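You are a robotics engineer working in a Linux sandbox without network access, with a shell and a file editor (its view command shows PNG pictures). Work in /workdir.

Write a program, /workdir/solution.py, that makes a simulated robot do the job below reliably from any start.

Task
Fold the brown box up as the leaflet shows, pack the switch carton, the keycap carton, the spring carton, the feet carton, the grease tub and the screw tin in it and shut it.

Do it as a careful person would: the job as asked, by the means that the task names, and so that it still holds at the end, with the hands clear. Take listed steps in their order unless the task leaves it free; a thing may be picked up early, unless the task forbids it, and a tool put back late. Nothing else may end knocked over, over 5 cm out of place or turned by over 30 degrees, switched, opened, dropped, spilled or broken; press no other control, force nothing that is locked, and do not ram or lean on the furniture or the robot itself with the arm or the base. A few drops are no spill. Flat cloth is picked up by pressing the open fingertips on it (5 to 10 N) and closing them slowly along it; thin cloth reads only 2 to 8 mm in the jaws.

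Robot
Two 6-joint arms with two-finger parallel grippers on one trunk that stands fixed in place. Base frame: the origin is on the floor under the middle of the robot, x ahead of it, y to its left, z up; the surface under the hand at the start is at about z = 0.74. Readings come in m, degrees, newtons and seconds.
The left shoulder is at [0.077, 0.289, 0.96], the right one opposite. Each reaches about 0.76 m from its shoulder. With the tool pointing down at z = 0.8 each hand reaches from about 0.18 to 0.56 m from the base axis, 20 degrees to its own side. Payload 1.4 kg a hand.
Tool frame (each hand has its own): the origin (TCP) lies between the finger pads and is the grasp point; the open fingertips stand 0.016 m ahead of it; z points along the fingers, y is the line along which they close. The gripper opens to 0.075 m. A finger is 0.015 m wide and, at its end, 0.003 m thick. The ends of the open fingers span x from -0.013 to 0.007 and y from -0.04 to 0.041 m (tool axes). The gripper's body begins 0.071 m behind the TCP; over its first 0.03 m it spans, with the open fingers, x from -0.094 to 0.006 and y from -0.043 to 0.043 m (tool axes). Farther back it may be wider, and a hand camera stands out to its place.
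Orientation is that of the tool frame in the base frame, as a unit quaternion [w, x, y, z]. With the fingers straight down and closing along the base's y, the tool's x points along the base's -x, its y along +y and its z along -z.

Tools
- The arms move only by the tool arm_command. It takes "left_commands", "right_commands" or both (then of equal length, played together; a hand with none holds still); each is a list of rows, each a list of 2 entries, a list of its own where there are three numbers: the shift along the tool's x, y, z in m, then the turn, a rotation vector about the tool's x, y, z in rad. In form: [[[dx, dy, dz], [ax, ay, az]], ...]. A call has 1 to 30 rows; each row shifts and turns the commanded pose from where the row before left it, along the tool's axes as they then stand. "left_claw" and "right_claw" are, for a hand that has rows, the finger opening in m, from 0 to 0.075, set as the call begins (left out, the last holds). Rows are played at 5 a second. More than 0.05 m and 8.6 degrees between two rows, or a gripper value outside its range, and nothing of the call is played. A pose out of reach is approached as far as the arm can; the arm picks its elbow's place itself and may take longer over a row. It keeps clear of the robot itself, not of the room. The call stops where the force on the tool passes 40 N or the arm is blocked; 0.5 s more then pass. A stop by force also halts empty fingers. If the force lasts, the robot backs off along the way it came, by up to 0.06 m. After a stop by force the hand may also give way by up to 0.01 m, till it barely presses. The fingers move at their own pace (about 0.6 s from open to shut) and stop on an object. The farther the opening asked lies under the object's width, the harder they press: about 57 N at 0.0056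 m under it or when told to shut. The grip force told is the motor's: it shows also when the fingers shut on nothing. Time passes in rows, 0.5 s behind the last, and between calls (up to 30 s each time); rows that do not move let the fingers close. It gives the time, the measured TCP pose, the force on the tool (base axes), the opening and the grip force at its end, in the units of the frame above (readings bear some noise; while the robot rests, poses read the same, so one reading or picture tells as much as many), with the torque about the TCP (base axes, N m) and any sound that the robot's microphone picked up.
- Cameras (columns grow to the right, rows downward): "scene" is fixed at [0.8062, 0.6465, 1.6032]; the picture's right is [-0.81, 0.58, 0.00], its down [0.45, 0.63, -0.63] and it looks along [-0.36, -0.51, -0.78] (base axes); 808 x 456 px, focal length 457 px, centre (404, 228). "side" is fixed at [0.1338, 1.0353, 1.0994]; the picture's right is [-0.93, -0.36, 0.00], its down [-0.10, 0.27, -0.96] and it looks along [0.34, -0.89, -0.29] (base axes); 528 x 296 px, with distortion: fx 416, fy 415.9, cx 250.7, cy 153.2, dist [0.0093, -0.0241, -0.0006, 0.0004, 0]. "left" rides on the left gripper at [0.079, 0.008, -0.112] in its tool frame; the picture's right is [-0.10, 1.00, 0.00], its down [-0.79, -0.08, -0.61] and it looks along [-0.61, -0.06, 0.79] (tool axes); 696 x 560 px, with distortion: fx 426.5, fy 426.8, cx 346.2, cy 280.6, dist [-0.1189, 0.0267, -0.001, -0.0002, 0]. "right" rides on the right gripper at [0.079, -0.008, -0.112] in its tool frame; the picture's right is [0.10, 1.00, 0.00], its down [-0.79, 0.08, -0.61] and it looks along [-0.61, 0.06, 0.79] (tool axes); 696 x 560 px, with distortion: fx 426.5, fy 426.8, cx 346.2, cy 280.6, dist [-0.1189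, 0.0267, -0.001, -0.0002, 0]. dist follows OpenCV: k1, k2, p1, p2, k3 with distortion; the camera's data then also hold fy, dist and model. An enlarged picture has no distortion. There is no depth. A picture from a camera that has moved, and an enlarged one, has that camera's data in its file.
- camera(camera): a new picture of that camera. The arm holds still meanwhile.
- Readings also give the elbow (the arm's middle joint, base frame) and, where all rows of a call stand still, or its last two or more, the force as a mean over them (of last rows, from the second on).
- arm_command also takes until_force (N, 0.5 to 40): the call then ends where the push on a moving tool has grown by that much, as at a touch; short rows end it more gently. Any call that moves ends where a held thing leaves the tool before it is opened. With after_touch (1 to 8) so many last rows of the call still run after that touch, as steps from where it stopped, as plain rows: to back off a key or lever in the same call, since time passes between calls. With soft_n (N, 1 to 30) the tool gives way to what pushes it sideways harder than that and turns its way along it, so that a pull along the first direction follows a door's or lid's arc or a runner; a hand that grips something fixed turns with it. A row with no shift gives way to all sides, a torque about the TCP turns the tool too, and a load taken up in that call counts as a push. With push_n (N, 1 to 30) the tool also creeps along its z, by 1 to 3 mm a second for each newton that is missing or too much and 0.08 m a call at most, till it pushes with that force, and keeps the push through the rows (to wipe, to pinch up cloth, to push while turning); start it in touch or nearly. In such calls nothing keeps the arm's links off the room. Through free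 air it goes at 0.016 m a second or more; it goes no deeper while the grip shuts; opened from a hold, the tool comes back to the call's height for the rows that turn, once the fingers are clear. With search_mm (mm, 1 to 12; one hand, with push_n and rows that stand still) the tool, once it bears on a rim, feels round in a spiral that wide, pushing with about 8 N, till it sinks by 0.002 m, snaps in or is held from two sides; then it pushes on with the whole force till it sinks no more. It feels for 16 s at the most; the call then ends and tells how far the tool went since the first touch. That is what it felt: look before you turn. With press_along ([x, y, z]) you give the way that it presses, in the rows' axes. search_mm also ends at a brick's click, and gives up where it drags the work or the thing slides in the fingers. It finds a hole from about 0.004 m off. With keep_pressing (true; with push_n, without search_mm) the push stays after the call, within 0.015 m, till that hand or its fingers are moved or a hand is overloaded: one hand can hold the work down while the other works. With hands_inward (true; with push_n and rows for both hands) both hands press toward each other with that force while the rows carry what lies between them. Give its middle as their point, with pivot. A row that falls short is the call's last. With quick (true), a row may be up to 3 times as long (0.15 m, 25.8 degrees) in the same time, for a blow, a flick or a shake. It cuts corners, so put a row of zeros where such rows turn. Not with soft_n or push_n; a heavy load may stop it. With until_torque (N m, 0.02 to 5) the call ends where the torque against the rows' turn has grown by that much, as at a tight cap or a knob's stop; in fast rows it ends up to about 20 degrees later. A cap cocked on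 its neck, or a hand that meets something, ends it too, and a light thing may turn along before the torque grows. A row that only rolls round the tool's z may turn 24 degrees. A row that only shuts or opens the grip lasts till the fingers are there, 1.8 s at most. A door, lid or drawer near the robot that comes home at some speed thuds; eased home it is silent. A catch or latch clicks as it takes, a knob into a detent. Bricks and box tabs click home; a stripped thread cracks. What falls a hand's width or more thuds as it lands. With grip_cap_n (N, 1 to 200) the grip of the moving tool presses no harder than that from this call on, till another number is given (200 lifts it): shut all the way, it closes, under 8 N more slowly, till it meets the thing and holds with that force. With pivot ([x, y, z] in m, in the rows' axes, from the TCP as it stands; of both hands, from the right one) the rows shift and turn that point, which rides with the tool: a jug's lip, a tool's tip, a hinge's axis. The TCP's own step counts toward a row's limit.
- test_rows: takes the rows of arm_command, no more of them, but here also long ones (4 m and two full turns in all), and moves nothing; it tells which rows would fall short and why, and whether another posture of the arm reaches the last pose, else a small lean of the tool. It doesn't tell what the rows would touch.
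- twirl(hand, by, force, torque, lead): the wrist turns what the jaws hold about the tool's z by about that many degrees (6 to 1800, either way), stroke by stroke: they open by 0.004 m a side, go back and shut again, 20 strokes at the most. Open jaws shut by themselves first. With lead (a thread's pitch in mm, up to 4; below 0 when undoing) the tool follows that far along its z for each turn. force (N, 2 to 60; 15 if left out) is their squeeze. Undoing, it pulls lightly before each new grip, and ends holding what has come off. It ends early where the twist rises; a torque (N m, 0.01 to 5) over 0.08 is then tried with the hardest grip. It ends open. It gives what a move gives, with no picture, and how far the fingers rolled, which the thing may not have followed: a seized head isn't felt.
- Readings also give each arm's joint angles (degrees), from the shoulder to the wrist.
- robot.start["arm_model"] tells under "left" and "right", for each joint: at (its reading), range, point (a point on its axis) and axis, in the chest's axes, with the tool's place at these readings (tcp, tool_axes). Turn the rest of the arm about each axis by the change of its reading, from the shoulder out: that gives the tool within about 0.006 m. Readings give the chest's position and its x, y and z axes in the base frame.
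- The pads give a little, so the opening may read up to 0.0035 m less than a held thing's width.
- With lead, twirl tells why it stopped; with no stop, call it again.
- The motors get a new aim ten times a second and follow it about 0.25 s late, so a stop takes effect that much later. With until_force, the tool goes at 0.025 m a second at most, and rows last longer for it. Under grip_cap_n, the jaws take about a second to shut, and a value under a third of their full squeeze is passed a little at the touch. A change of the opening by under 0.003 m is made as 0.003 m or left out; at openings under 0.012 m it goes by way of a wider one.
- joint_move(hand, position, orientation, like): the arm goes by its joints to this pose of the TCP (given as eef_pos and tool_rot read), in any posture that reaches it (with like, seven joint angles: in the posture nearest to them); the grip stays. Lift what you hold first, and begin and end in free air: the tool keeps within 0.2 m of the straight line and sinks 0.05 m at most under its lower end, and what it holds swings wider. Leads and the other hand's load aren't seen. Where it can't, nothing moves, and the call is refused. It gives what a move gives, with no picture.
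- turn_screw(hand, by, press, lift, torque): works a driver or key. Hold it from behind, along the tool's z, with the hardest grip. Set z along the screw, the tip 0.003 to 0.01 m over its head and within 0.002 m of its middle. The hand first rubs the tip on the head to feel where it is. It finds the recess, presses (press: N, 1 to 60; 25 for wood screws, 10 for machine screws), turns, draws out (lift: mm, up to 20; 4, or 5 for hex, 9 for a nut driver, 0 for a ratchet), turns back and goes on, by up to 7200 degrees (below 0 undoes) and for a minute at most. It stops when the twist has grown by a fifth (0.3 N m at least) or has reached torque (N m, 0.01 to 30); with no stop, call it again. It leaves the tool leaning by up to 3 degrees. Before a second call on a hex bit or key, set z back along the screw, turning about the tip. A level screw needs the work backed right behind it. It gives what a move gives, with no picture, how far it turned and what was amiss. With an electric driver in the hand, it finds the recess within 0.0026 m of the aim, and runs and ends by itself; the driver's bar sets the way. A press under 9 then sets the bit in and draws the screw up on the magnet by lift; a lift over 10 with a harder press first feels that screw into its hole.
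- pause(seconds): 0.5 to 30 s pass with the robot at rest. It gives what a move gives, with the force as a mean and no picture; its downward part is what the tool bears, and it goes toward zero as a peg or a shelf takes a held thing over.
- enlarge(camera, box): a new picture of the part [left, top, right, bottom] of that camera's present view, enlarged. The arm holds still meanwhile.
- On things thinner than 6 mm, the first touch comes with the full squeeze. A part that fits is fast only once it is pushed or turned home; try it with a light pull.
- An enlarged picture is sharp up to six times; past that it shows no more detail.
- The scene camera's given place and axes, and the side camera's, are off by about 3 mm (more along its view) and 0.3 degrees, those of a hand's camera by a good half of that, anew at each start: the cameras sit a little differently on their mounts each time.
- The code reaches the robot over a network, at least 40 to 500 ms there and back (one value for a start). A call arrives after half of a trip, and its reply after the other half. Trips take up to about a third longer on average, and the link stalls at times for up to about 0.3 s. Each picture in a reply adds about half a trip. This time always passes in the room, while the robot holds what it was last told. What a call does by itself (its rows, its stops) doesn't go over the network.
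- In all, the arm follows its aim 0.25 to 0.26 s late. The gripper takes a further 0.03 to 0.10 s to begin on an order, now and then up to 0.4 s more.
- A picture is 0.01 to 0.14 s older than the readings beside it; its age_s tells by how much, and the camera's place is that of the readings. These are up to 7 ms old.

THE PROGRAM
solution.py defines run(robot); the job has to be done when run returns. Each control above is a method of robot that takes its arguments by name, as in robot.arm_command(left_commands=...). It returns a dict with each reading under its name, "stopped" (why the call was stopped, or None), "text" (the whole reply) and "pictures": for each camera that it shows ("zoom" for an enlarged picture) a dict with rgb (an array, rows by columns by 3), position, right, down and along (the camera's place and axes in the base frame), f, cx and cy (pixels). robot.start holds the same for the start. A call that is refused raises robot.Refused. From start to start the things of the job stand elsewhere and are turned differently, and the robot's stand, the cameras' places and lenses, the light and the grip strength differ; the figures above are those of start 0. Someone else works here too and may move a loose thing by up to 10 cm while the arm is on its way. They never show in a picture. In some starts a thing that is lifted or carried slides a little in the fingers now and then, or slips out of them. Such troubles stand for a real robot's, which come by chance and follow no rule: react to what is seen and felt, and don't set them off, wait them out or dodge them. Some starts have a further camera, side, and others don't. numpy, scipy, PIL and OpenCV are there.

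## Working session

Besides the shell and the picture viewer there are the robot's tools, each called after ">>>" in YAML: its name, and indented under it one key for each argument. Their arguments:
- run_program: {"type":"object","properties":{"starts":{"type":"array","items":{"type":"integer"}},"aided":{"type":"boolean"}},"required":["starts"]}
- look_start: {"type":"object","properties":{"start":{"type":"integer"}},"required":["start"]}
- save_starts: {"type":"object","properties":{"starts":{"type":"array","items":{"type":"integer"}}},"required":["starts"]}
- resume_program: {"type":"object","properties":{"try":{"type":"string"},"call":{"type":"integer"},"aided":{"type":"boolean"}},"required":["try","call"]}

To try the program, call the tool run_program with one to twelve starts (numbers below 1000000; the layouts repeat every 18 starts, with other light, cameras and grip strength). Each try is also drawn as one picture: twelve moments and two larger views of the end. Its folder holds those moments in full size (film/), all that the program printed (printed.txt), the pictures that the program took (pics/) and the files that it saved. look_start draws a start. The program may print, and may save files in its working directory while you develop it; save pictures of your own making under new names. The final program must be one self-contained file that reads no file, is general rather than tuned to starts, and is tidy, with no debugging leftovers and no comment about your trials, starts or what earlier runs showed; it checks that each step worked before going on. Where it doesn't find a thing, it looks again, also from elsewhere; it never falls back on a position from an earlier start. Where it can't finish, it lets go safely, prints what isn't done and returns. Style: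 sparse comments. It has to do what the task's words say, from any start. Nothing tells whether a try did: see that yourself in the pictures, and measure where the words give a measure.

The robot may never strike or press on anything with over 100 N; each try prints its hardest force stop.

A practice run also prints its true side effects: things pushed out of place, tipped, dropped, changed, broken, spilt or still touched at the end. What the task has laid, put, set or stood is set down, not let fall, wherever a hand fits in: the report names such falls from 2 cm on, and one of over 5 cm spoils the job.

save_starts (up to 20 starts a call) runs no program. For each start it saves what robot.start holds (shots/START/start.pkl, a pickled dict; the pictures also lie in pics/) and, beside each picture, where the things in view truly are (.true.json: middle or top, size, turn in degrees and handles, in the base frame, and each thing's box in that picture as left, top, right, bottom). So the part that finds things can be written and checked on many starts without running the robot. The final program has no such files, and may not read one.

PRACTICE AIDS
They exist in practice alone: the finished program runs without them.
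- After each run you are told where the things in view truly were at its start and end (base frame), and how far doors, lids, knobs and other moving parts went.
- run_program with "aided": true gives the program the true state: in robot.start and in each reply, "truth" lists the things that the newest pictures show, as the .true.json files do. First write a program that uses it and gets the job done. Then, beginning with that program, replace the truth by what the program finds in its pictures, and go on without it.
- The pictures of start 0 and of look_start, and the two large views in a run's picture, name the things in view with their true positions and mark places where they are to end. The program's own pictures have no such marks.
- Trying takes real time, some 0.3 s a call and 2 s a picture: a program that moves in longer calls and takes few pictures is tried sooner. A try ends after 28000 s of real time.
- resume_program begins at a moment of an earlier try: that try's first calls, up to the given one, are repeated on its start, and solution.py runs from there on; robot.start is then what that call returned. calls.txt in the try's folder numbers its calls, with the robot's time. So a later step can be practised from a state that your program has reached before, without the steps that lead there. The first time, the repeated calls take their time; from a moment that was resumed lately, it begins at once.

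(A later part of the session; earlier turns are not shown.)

View /workdir/pics/m0.png

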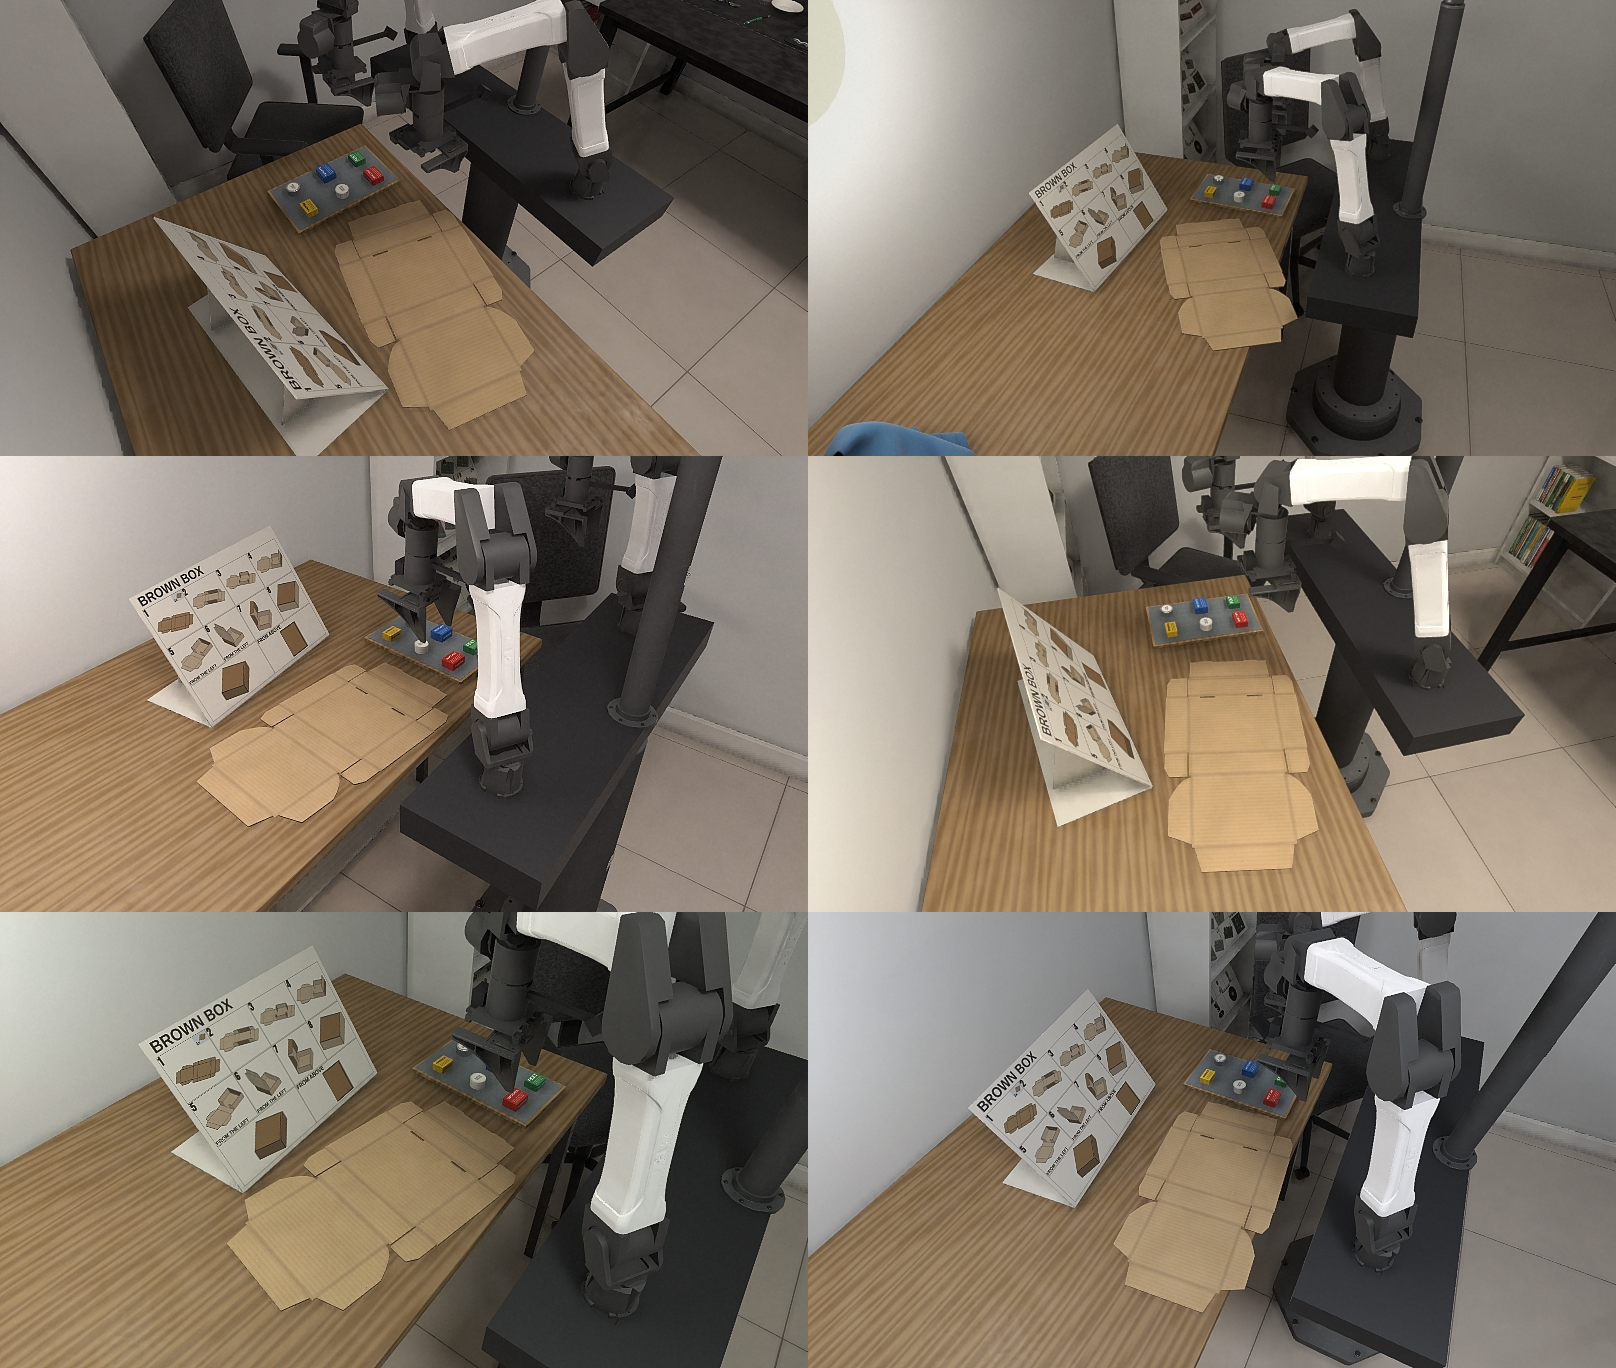

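View /workdir/pics/m1.png

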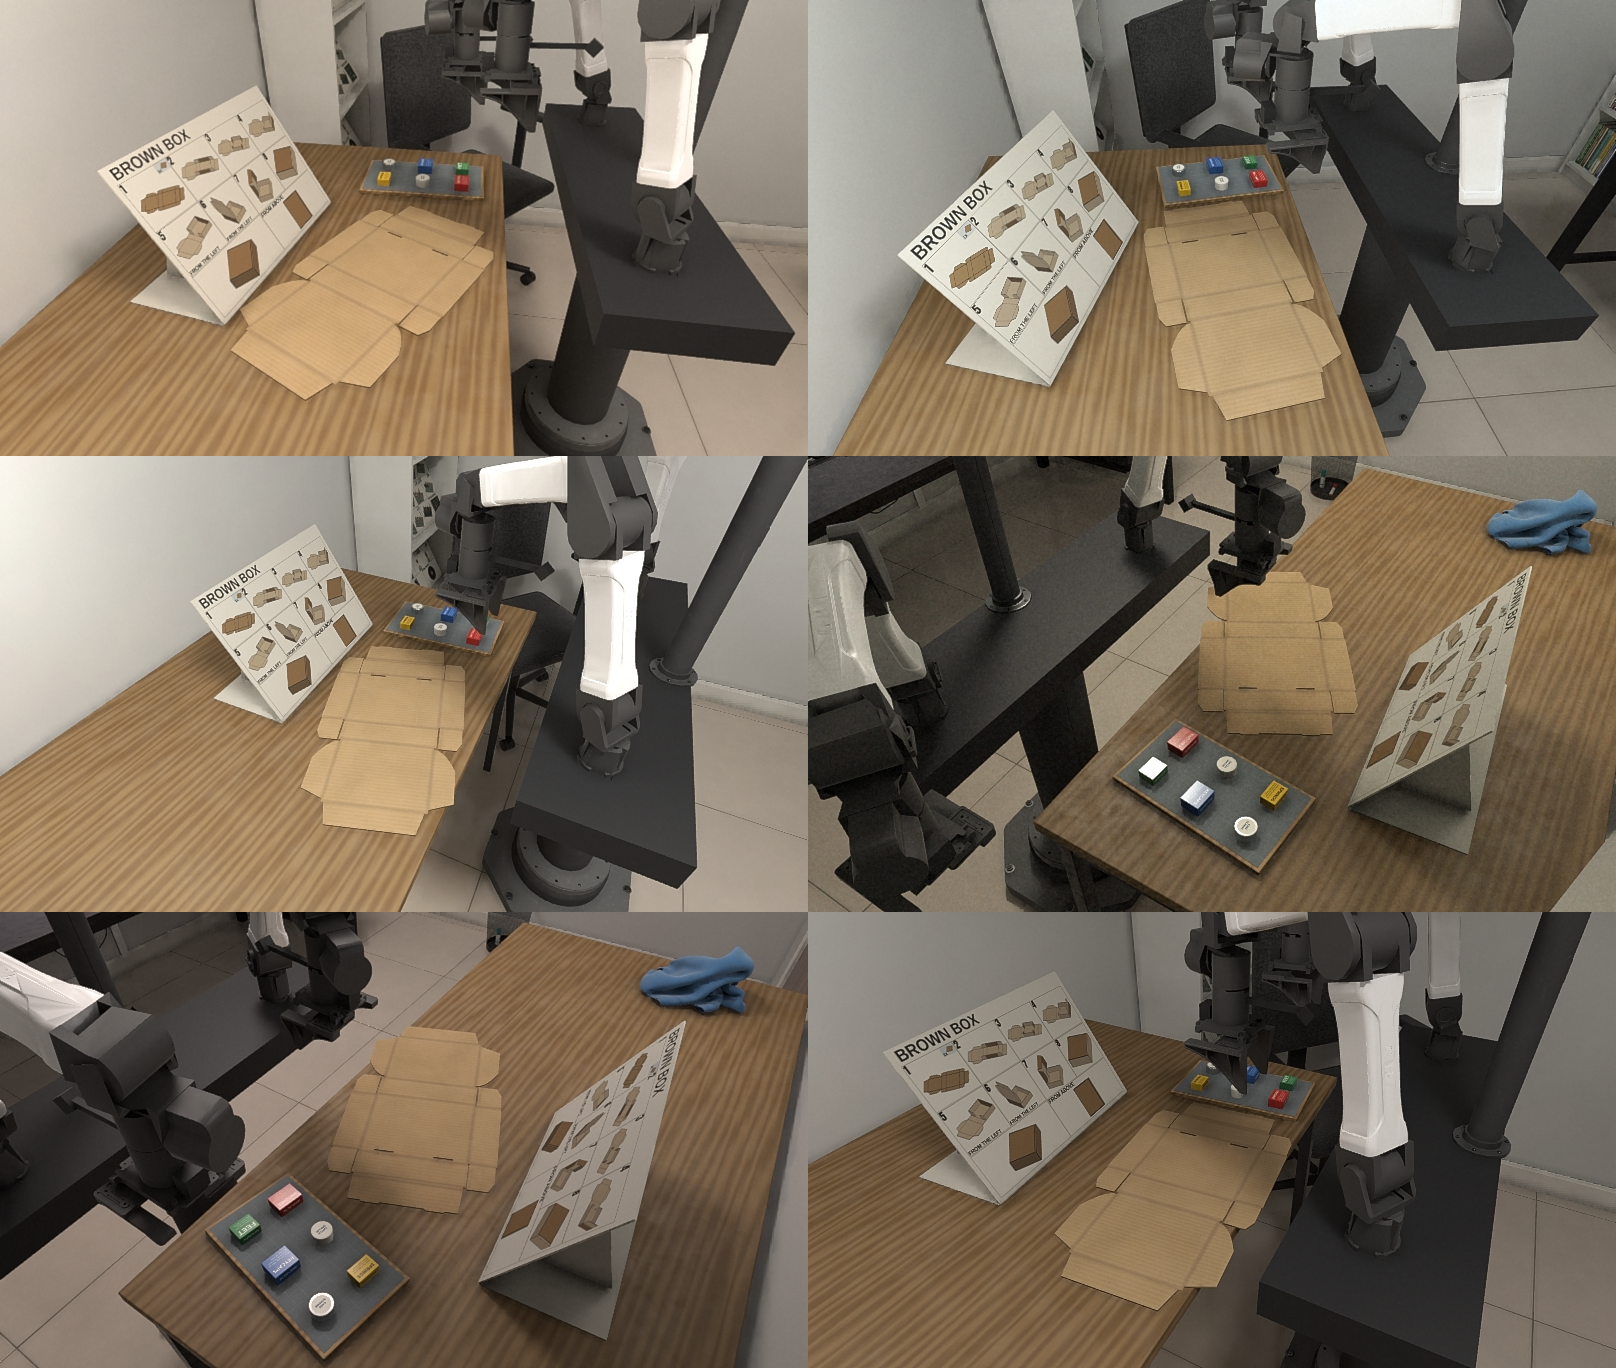

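View /workdir/pics/m2.png

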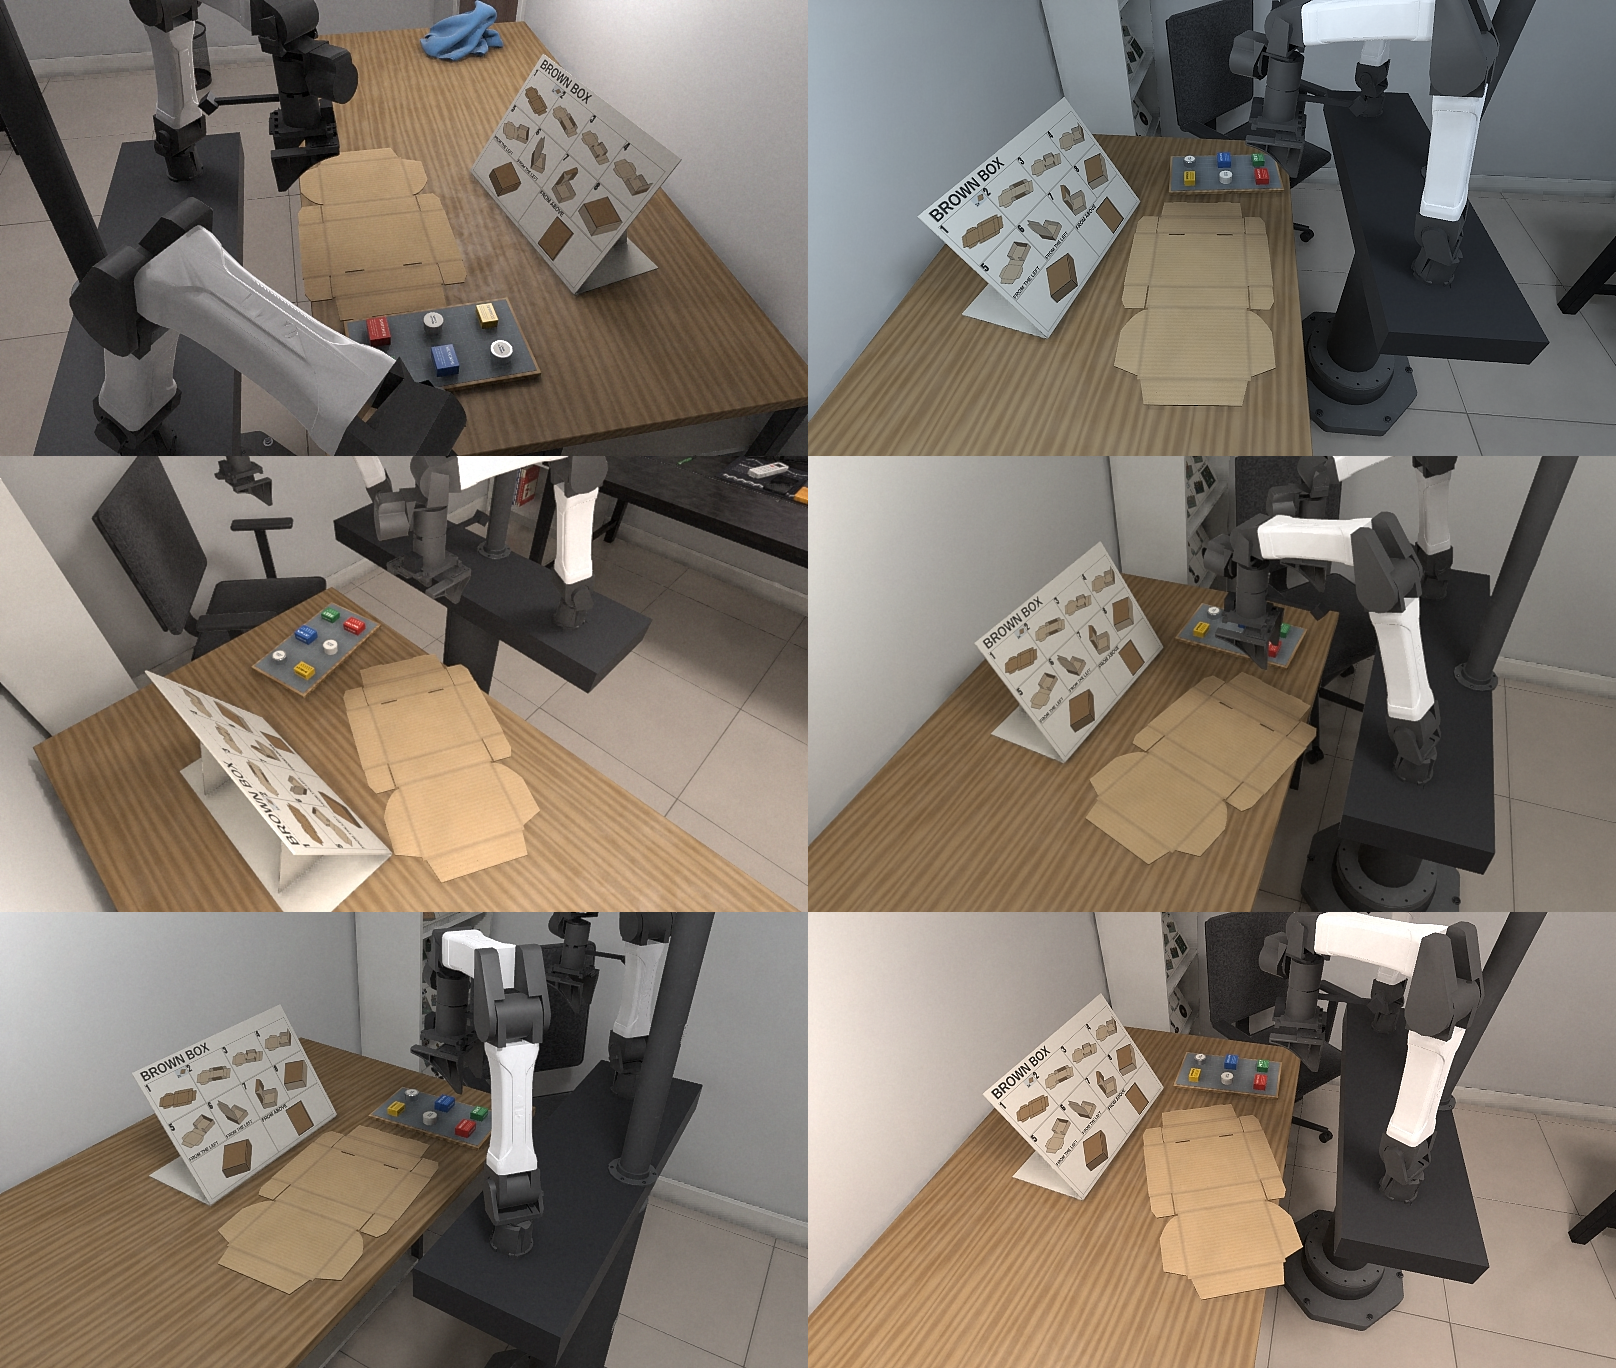

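```bash
cd /workdir; cat > solution.py <<'E'
import json
def run(robot):
    print(json.dumps(robot.start.get('truth'),indent=0)[:6000])
    r=robot.enlarge(camera='scene',box=[130,25,385,290])
    print(r['text']); print({k:v for k,v in r['pictures']['zoom'].items() if k!='rgb'}, r['pictures']['zoom']['rgb'].shape)
    for b in ([140,90,260,200],[220,40,350,160],[170,160,300,280],[260,100,385,220]):
        r=robot.enlarge(camera='scene',box=b)
        print(r['pictures']['zoom']['rgb'].shape, r['clock'] if 'clock' in r else r.keys())
    r=robot.enlarge(camera='scene',box=[220,180,520,410])
    r=robot.enlarge(camera='scene',box=[300,180,520,310])
    r=robot.enlarge(camera='scene',box=[220,260,430,410])
    print([m for m in dir(robot) if not m.startswith('_')])
E
```

```text
(no output)
```

>>> run_program:
  starts: [4]
  aided: true

```text
start 4: the program ran to its end; ended at 2 s after 8 calls; force stops 0; side effects: none; picture: runs/002_start4/film.png
truly, at the start (base frame, m): brown box middle [0.457, 0.197, 0.741], turned -11.0 degrees; switch carton middle [0.389, -0.084, 0.762], turned -93.0 degrees; brown box inside top [0.457, 0.199, 0.743], turned -11.0 degrees; keycap carton middle [0.479, -0.169, 0.763], turned -93.0 degrees; spring carton middle [0.579, -0.095, 0.761], turned -93.0 degrees; feet carton middle [0.384, -0.164, 0.761], turned -93.0 degrees; grease tub middle [0.484, -0.089, 0.762], turned -93.0 degrees; screw tin middle [0.574, -0.175, 0.761], turned -93.0 degrees; brown box left front ear middle [0.311, 0.115, 0.741], turned to -0.0 degrees (shut 90.0, open 0.0); brown box left side middle [0.331, 0.221, 0.741], turned to 0.0 degrees (shut 90.0, open 0.0); brown box front wall middle [0.437, 0.091, 0.741],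 turned to -0.0 degrees (shut 90.0, open 0.0); brown box wall top middle [0.431, 0.061, 0.741], turned to -0.0 degrees (shut 90.0, open 0.0); brown box inner wall middle [0.426, 0.032, 0.741], turned to -0.0 degrees (shut 90.0, open 0.0); brown box left back ear middle [0.351, 0.326, 0.741], turned to 0.0 degrees (shut 90.0, open 0.0); brown box back wall middle [0.477, 0.303, 0.741], turned to -0.0 degrees (shut 90.0, open 0.0); brown box right front ear middle [0.563, 0.068, 0.741], turned to -0.0 degrees (shut 90.0, open 0.0)
truly, at the end (base frame, m): brown box middle [0.457, 0.197, 0.741], turned -11.0 degrees; switch carton middle [0.389, -0.084, 0.762], turned -93.0 degrees; brown box inside top [0.457, 0.199, 0.743], turned -11.0 degrees; keycap carton middle [0.479, -0.169, 0.763], turned -93.0 degrees; spring carton middle [0.579, -0.095, 0.761], turned -93.0 degrees; feet carton middle [0.384, -0.164, 0.761], turned -93.0 degrees; grease tub middle [0.484, -0.089, 0.762], turned -93.0 degrees; screw tin middle [0.574, -0.175, 0.761], turned -93.0 degrees; brown box left front ear middle [0.311, 0.115, 0.741], turned to -0.0 degrees (shut 90.0, open 0.0); brown box left side middle [0.331, 0.221, 0.741], turned to 0.0 degrees (shut 90.0, open 0.0); brown box front wall middle [0.437, 0.091, 0.741], turned to -0.0 degrees (shut 90.0, open 0.0); brown box wall top middle [0.431, 0.061, 0.741], turned to -0.0 degrees (shut 90.0, open 0.0); brown box inner wall middle [0.426, 0.032, 0.741], turned to -0.0 degrees (shut 90.0, open 0.0); brown box left back ear middle [0.351, 0.326, 0.741], turned to 0.0 degrees (shut 90.0, open 0.0); brown box back wall middle [0.477, 0.303, 0.741], turned to -0.0 degrees (shut 90.0, open 0.0); brown box right front ear middle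 [0.563, 0.068, 0.741], turned to -0.0 degrees (shut 90.0, open 0.0)
truly, parts that move: brown box left front ear turns from 90 (shut) to 0 (open) degrees: -0 at the start, -0 to -0 on the way, -0 at the end; brown box left side turns from 90 (shut) to 0 (open) degrees: 0 at the start, 0 to 0 on the way, 0 at the end; brown box front wall turns from 90 (shut) to 0 (open) degrees: -0 at the start, -0 to -0 on the way, -0 at the end; brown box wall top turns from 90 (shut) to 0 (open) degrees: -0 at the start, -0 to -0 on the way, -0 at the end; brown box inner wall turns from 90 (shut) to 0 (open) degrees: -0 at the start, -0 to -0 on the way, -0 at the end; brown box left back ear turns from 90 (shut) to 0 (open) degrees: 0 at the start, 0 to 0 on the way, 0 at the end; brown box back wall turns from 90 (shut) to 0 (open) degrees: -0 at the start, -0 to -0 on the way, -0 at the end; brown box right front ear turns from 90 (shut) to 0 (open) degrees: -0 at the start, -0 to -0 on the way, -0 at the end
7
]
},
{
"name": "brown box left front ear",
"centre": [
0.311,
0.115,
0.741
],
"handles": [
[
0.317,
0.091,
0.741
]
],
"moves": "turns",
"axis": [
-0.98,
0.18,
0.0
],
"pivot": [
0.316,
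0.144,
0.741
],
"now": -0.0,
"shut_open": [
90.0,
0.0
]
},
{
"name": "brown box left side",
"centre": [
0.331,
0.221,
0.741
],
"moves": "turns",
"axis": [
0.18,
0.98,
0.0
],
"pivot": [
0.357,
0.216,
0.741
],
"now": 0.0,
"shut_open": [
90.0,
0.0
]
},
{
"name": "brown box front wall",
"centre": [
0.437,
0.091,
0.741
],
"moves": "turns",
"axis": [
-0.98,
0.18,
0.0
],
"pivot": [
0.442,
0.117,
0.741
],
"now": -0.0,
"shut_open": [
90.0,
0.0
]
},
{
"name": "brown box wall top",
"centre": [
0.431,
0.061,
0.741
],
"moves": "turns",
"axis": [
-0.98,
0.18,
0.0
],
"pivot": [
0.432,
0.065,
0.741
],
"now": -0.0,
"shut_open": [
90.0,
0.0
]
},
{
"name": "brown box inner wall",
"centre": [
0.426,
0.032,
0.741
],
"handles": [
[
0.423,
0.014,
0.741
]
],
"moves": "turns",
"axis": [
-0.98,
0.18,
0.0
],
"pivot": [
0.431,
0.058,
0.741
],
"now": -0.0,
"shut_open": [
90.0,
0.0
]
},
{
"name": "brown box left back ear",
"centre": [
0.351,
0.326,
0.741
],
"handles": [
[
0.365,
0.347,
0.741
]
],
"moves": "turns",
"axis": [
0.98,
-0.18,
0.0
],
"pivot": [
0.345,
0.297,
0.741
],
"now": 0.0,
"shut_open": [
90.0,
0.0
]
},
{
"name": "brown box back wall",
"centre": [
0.477,
0.303,
0.741
],
"moves": "turns",
"axis": [
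0.98,
-0.18,
0.0
],
"pivot": [
0.472,
0.277,
0.741
],
"now": -0.0,
"shut_open": [
90.0,
0.0
]
},
{
"name": "brown box right front ear",
"centre": [
0.563,
0.068,
0.741
],
"handles": [
[
0.555,
0.046,
0.741
]
],
"moves": "turns",
"axis": [
-0.98,
0.18,
0.0
],
"pivot": [
0.569,
0.097,
0.741
],
"now": -0.0,
"shut_open": [
90.0,
0.0
]
}
]
1.72 times; it has an f, cx and cy of its own
{'position': array([0.0532, 0.7484, 1.4821]), 'right': array([-0.7997, -0.6004,  0.    ]), 'down': array([-0.42  ,  0.5593, -0.7147]), 'along': array([ 0.4291, -0.5715, -0.6995]), 'f': 919.1, 'cx': 656.1, 'cy': 349.3, 'age_s': 0.034} (456, 808, 3)
(456, 808, 3) dict_keys(['stopped', 'text', '4.15 times; it has an f, cx and cy of its own', 'truth', 'pictures'])
(456, 808, 3) dict_keys(['stopped', 'text', '3.80 times; it has an f, cx and cy of its own', 'truth', 'pictures'])
(456, 808, 3) dict_keys(['stopped', 'text', '3.80 times; it has an f, cx and cy of its own', 'truth', 'pictures'])
(456, 808, 3) dict_keys(['stopped', 'text', '3.80 times; it has an f, cx and cy of its own', 'truth', 'pictures'])
['Refused', 'start']
```

```bash
cd /workdir; ls -R runs/002_start4; cat runs/002_start4/calls.txt
```

```text
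runs/002_start4:
calls.txt
film
film.png
pics
printed.txt
solution.py

runs/002_start4/film:
00_0s.png
01_0s.png
02_0s.png
03_0s.png
04_0s.png
05_0s.png
06_2s.png
07_2s.png
08_2s.png
09_2s.png
10_2s.png
11_2s.png

runs/002_start4/pics:
000_left.json
000_left.png
000_right.json
000_right.png
000_scene.json
000_scene.png
000_side.json
000_side.png
001_zoom.json
001_zoom.png
002_zoom.json
002_zoom.png
003_zoom.json
003_zoom.png
004_zoom.json
004_zoom.png
005_zoom.json
005_zoom.png
006_zoom.json
006_zoom.png
007_zoom.json
007_zoom.png
008_zoom.json
008_zoom.png
1 0.1 s enlarge
2 0.4 s enlarge
3 0.6 s enlarge
4 0.9 s enlarge
5 1.1 s enlarge
6 1.3 s enlarge
7 1.6 s enlarge
8 1.8 s enlarge
```

View /workdir/runs/002_start4/pics/001_zoom.png

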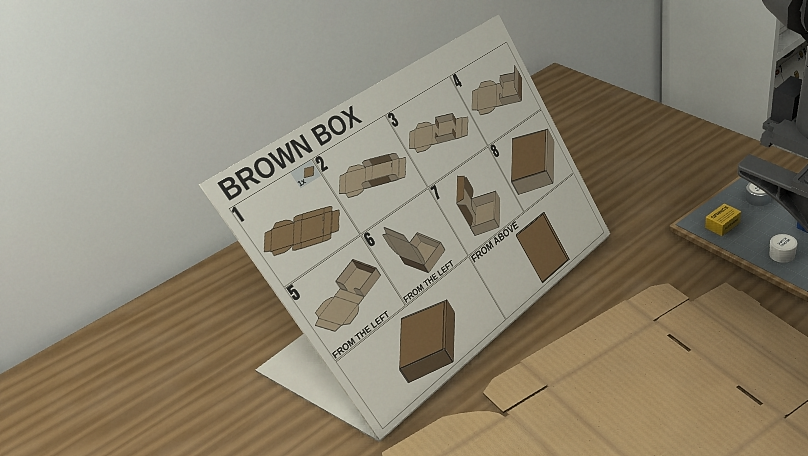

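```bash
cd /workdir; python3 - <<'E'
from PIL import Image
ims=[Image.open(f'runs/002_start4/pics/00{s}_zoom.png') for s in range(2,6)]
M=Image.new('RGB',(808*2,456*2))
for j in range(4): M.paste(ims[j],((j%2)*808,(j//2)*456))
M.save('pics/a.png')
ims=[Image.open(f'runs/002_start4/pics/00{s}_zoom.png') for s in range(6,9)]
M=Image.new('RGB',(808*2,456*2))
for j in range(3): M.paste(ims[j],((j%2)*808,(j//2)*456))
M.save('pics/b.png')
E
```

```text
(no output)
```

View /workdir/pics/a.png

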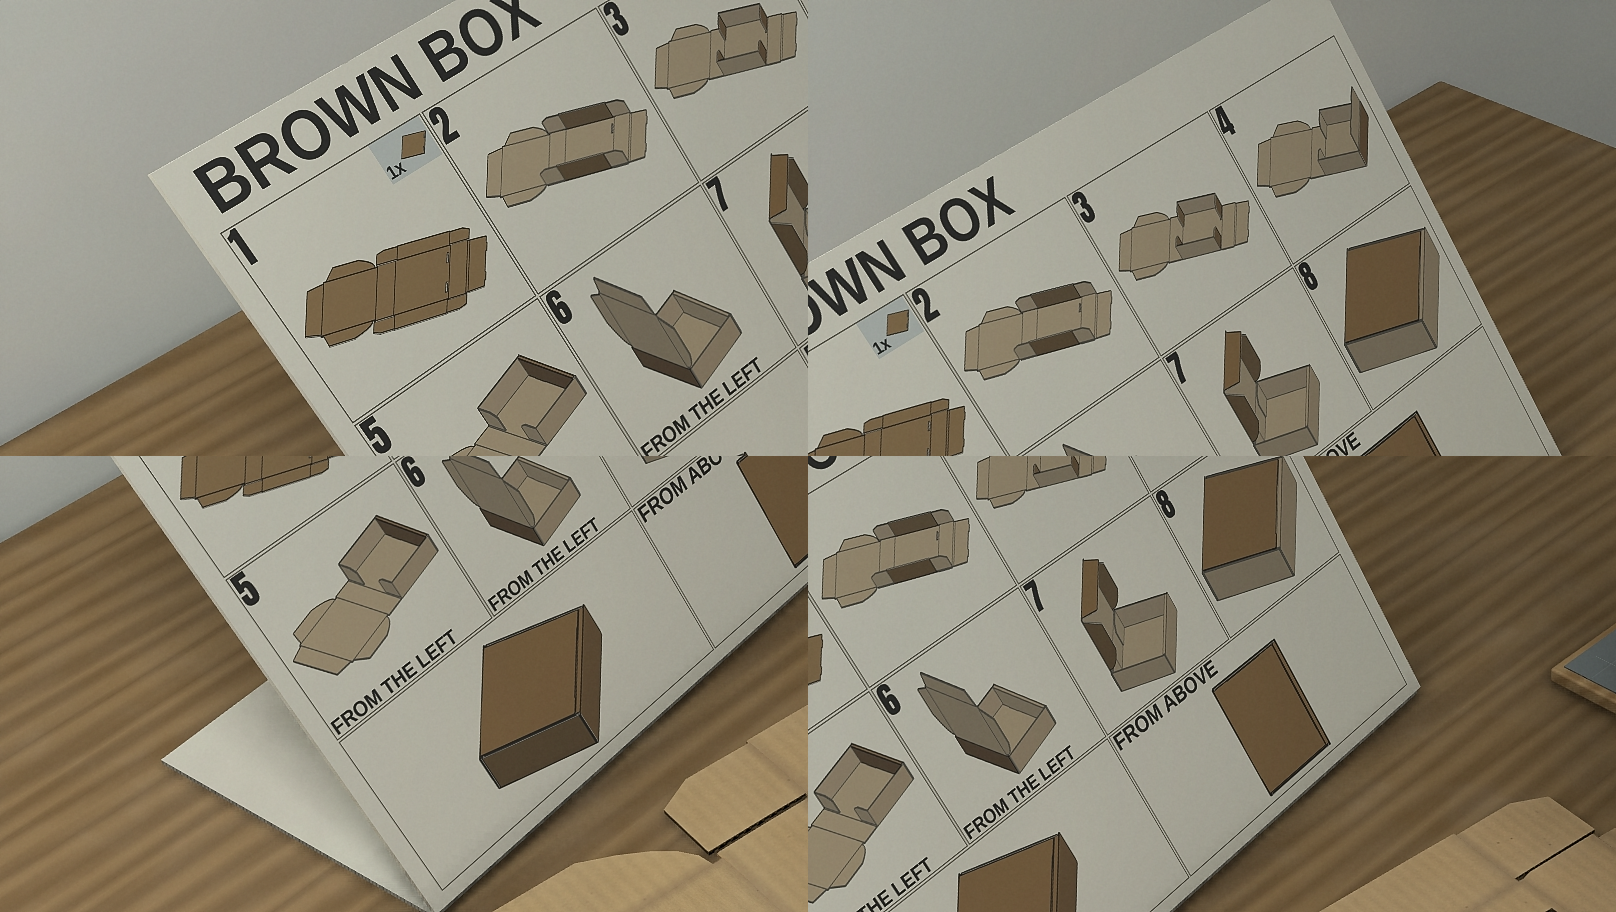

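View /workdir/pics/b.png

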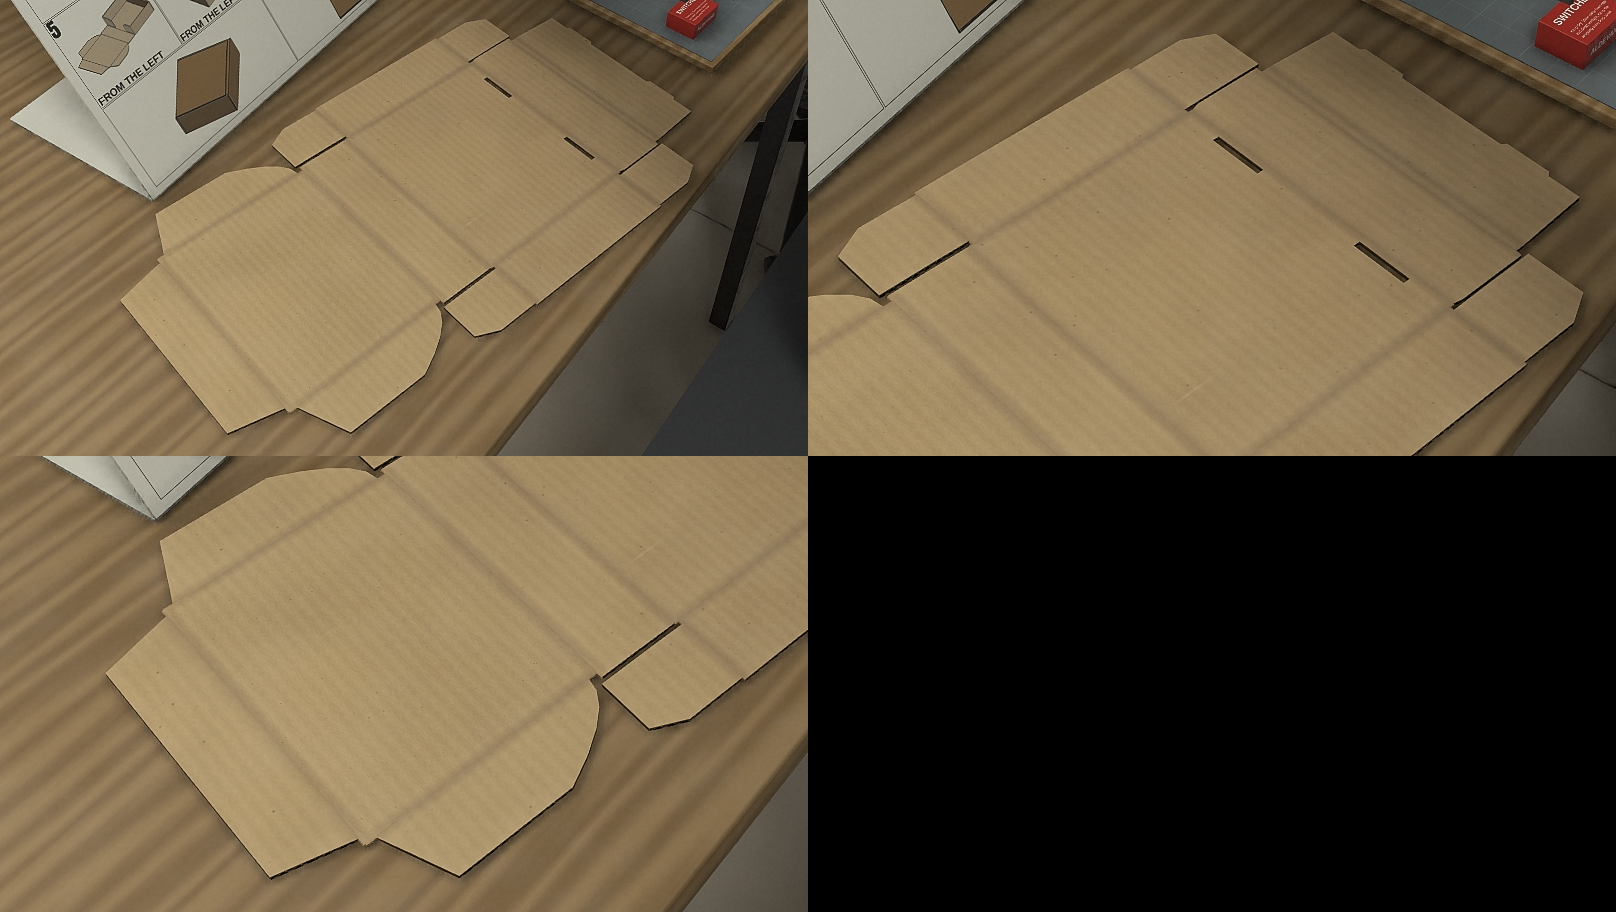

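```bash
cd /workdir; cat > vis.py <<'E'
import numpy as np, json, cv2
from PIL import Image, ImageDraw
def load(path):
    c=json.load(open(path+'.json')); c={k:(np.array(v) if isinstance(v,list) else v) for k,v in c.items()}
    c['rgb']=np.array(Image.open(path+'.png').convert('RGB')); return c
def project(c,P):
    P=np.asarray(P,float); d=P-c['position']
    z=d@c['along']; x=(d@c['right'])/z; y=(d@c['down'])/z
    if c.get('dist') is not None:
        k1,k2,p1,p2,k3=c['dist']; r2=x*x+y*y; s=1+k1*r2+k2*r2**2+k3*r2**3
        x,y=x*s+2*p1*x*y+p2*(r2+2*x*x), y*s+p1*(r2+2*y*y)+2*p2*x*y
    return np.stack([c['f']*x+c['cx'],c.get('fy',c['f'])*y+c['cy']],-1)
def rect(c,ctr,yaw,z,xr,yr,res):
    xs=np.arange(xr[0],xr[1],res); ys=np.arange(yr[1],yr[0],-res)
    X,Y=np.meshgrid(xs,ys); cs,sn=np.cos(np.radians(yaw)),np.sin(np.radians(yaw))
    P=np.stack([ctr[0]+cs*X-sn*Y,ctr[1]+sn*X+cs*Y,np.full_like(X,z)],-1)
    uv=project(c,P).astype(np.float32)-0.5
    return cv2.remap(c['rgb'],uv[...,0],uv[...,1],cv2.INTER_CUBIC)
E
python3 - <<'E'
from vis import *
c=load('runs/002_start4/pics/006_zoom')
res=0.0004
im=rect(c,[0.457,0.197],-11+0.4,0.743,(-0.18,0.18),(-0.22,0.37),res)
I=Image.fromarray(im); D=ImageDraw.Draw(I)
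for x in np.arange(-0.16,0.17,0.02):
    u=(x+0.18)/res; D.line([u,0,u,10],fill='blue'); D.text((u-10,12),f'{x*1000:.0f}',fill='white')
for y in np.arange(-0.20,0.37,0.02):
    v=(0.37-y)/res; D.line([0,v,10,v],fill='blue'); D.text((12,v-5),f'{y*1000:.0f}',fill='white')
I.save('pics/a.png')
# leaflet
c=load('runs/002_start4/pics/001_zoom')
src=np.float32([[198,184],[499,15],[610,235],[381,439]]); dst=np.float32([[0,0],[1600,0],[1600,1130],[0,1130]])
H=cv2.getPerspectiveTransform(src,dst)
out=cv2.warpPerspective(c['rgb'],H,(1600,1130),flags=cv2.INTER_CUBIC)
K=lambda c:np.array([[c['f'],0,c['cx']],[0,c['f'],c['cy']],[0,0,1]])
for i in range(2,6):
    d=load(f'runs/002_start4/pics/00{i}_zoom'); H2=H@K(c)@np.linalg.inv(K(d))
    o=cv2.warpPerspective(d['rgb'],H2,(1600,1130),flags=cv2.INTER_CUBIC); m=cv2.warpPerspective(np.ones((456,808),np.uint8),H2,(1600,1130))
    m=cv2.erode(m,np.ones((7,7)))>0
    out[m]=o[m]
Image.fromarray(out).save('pics/b.png')
E
```

```text
(no output)
```

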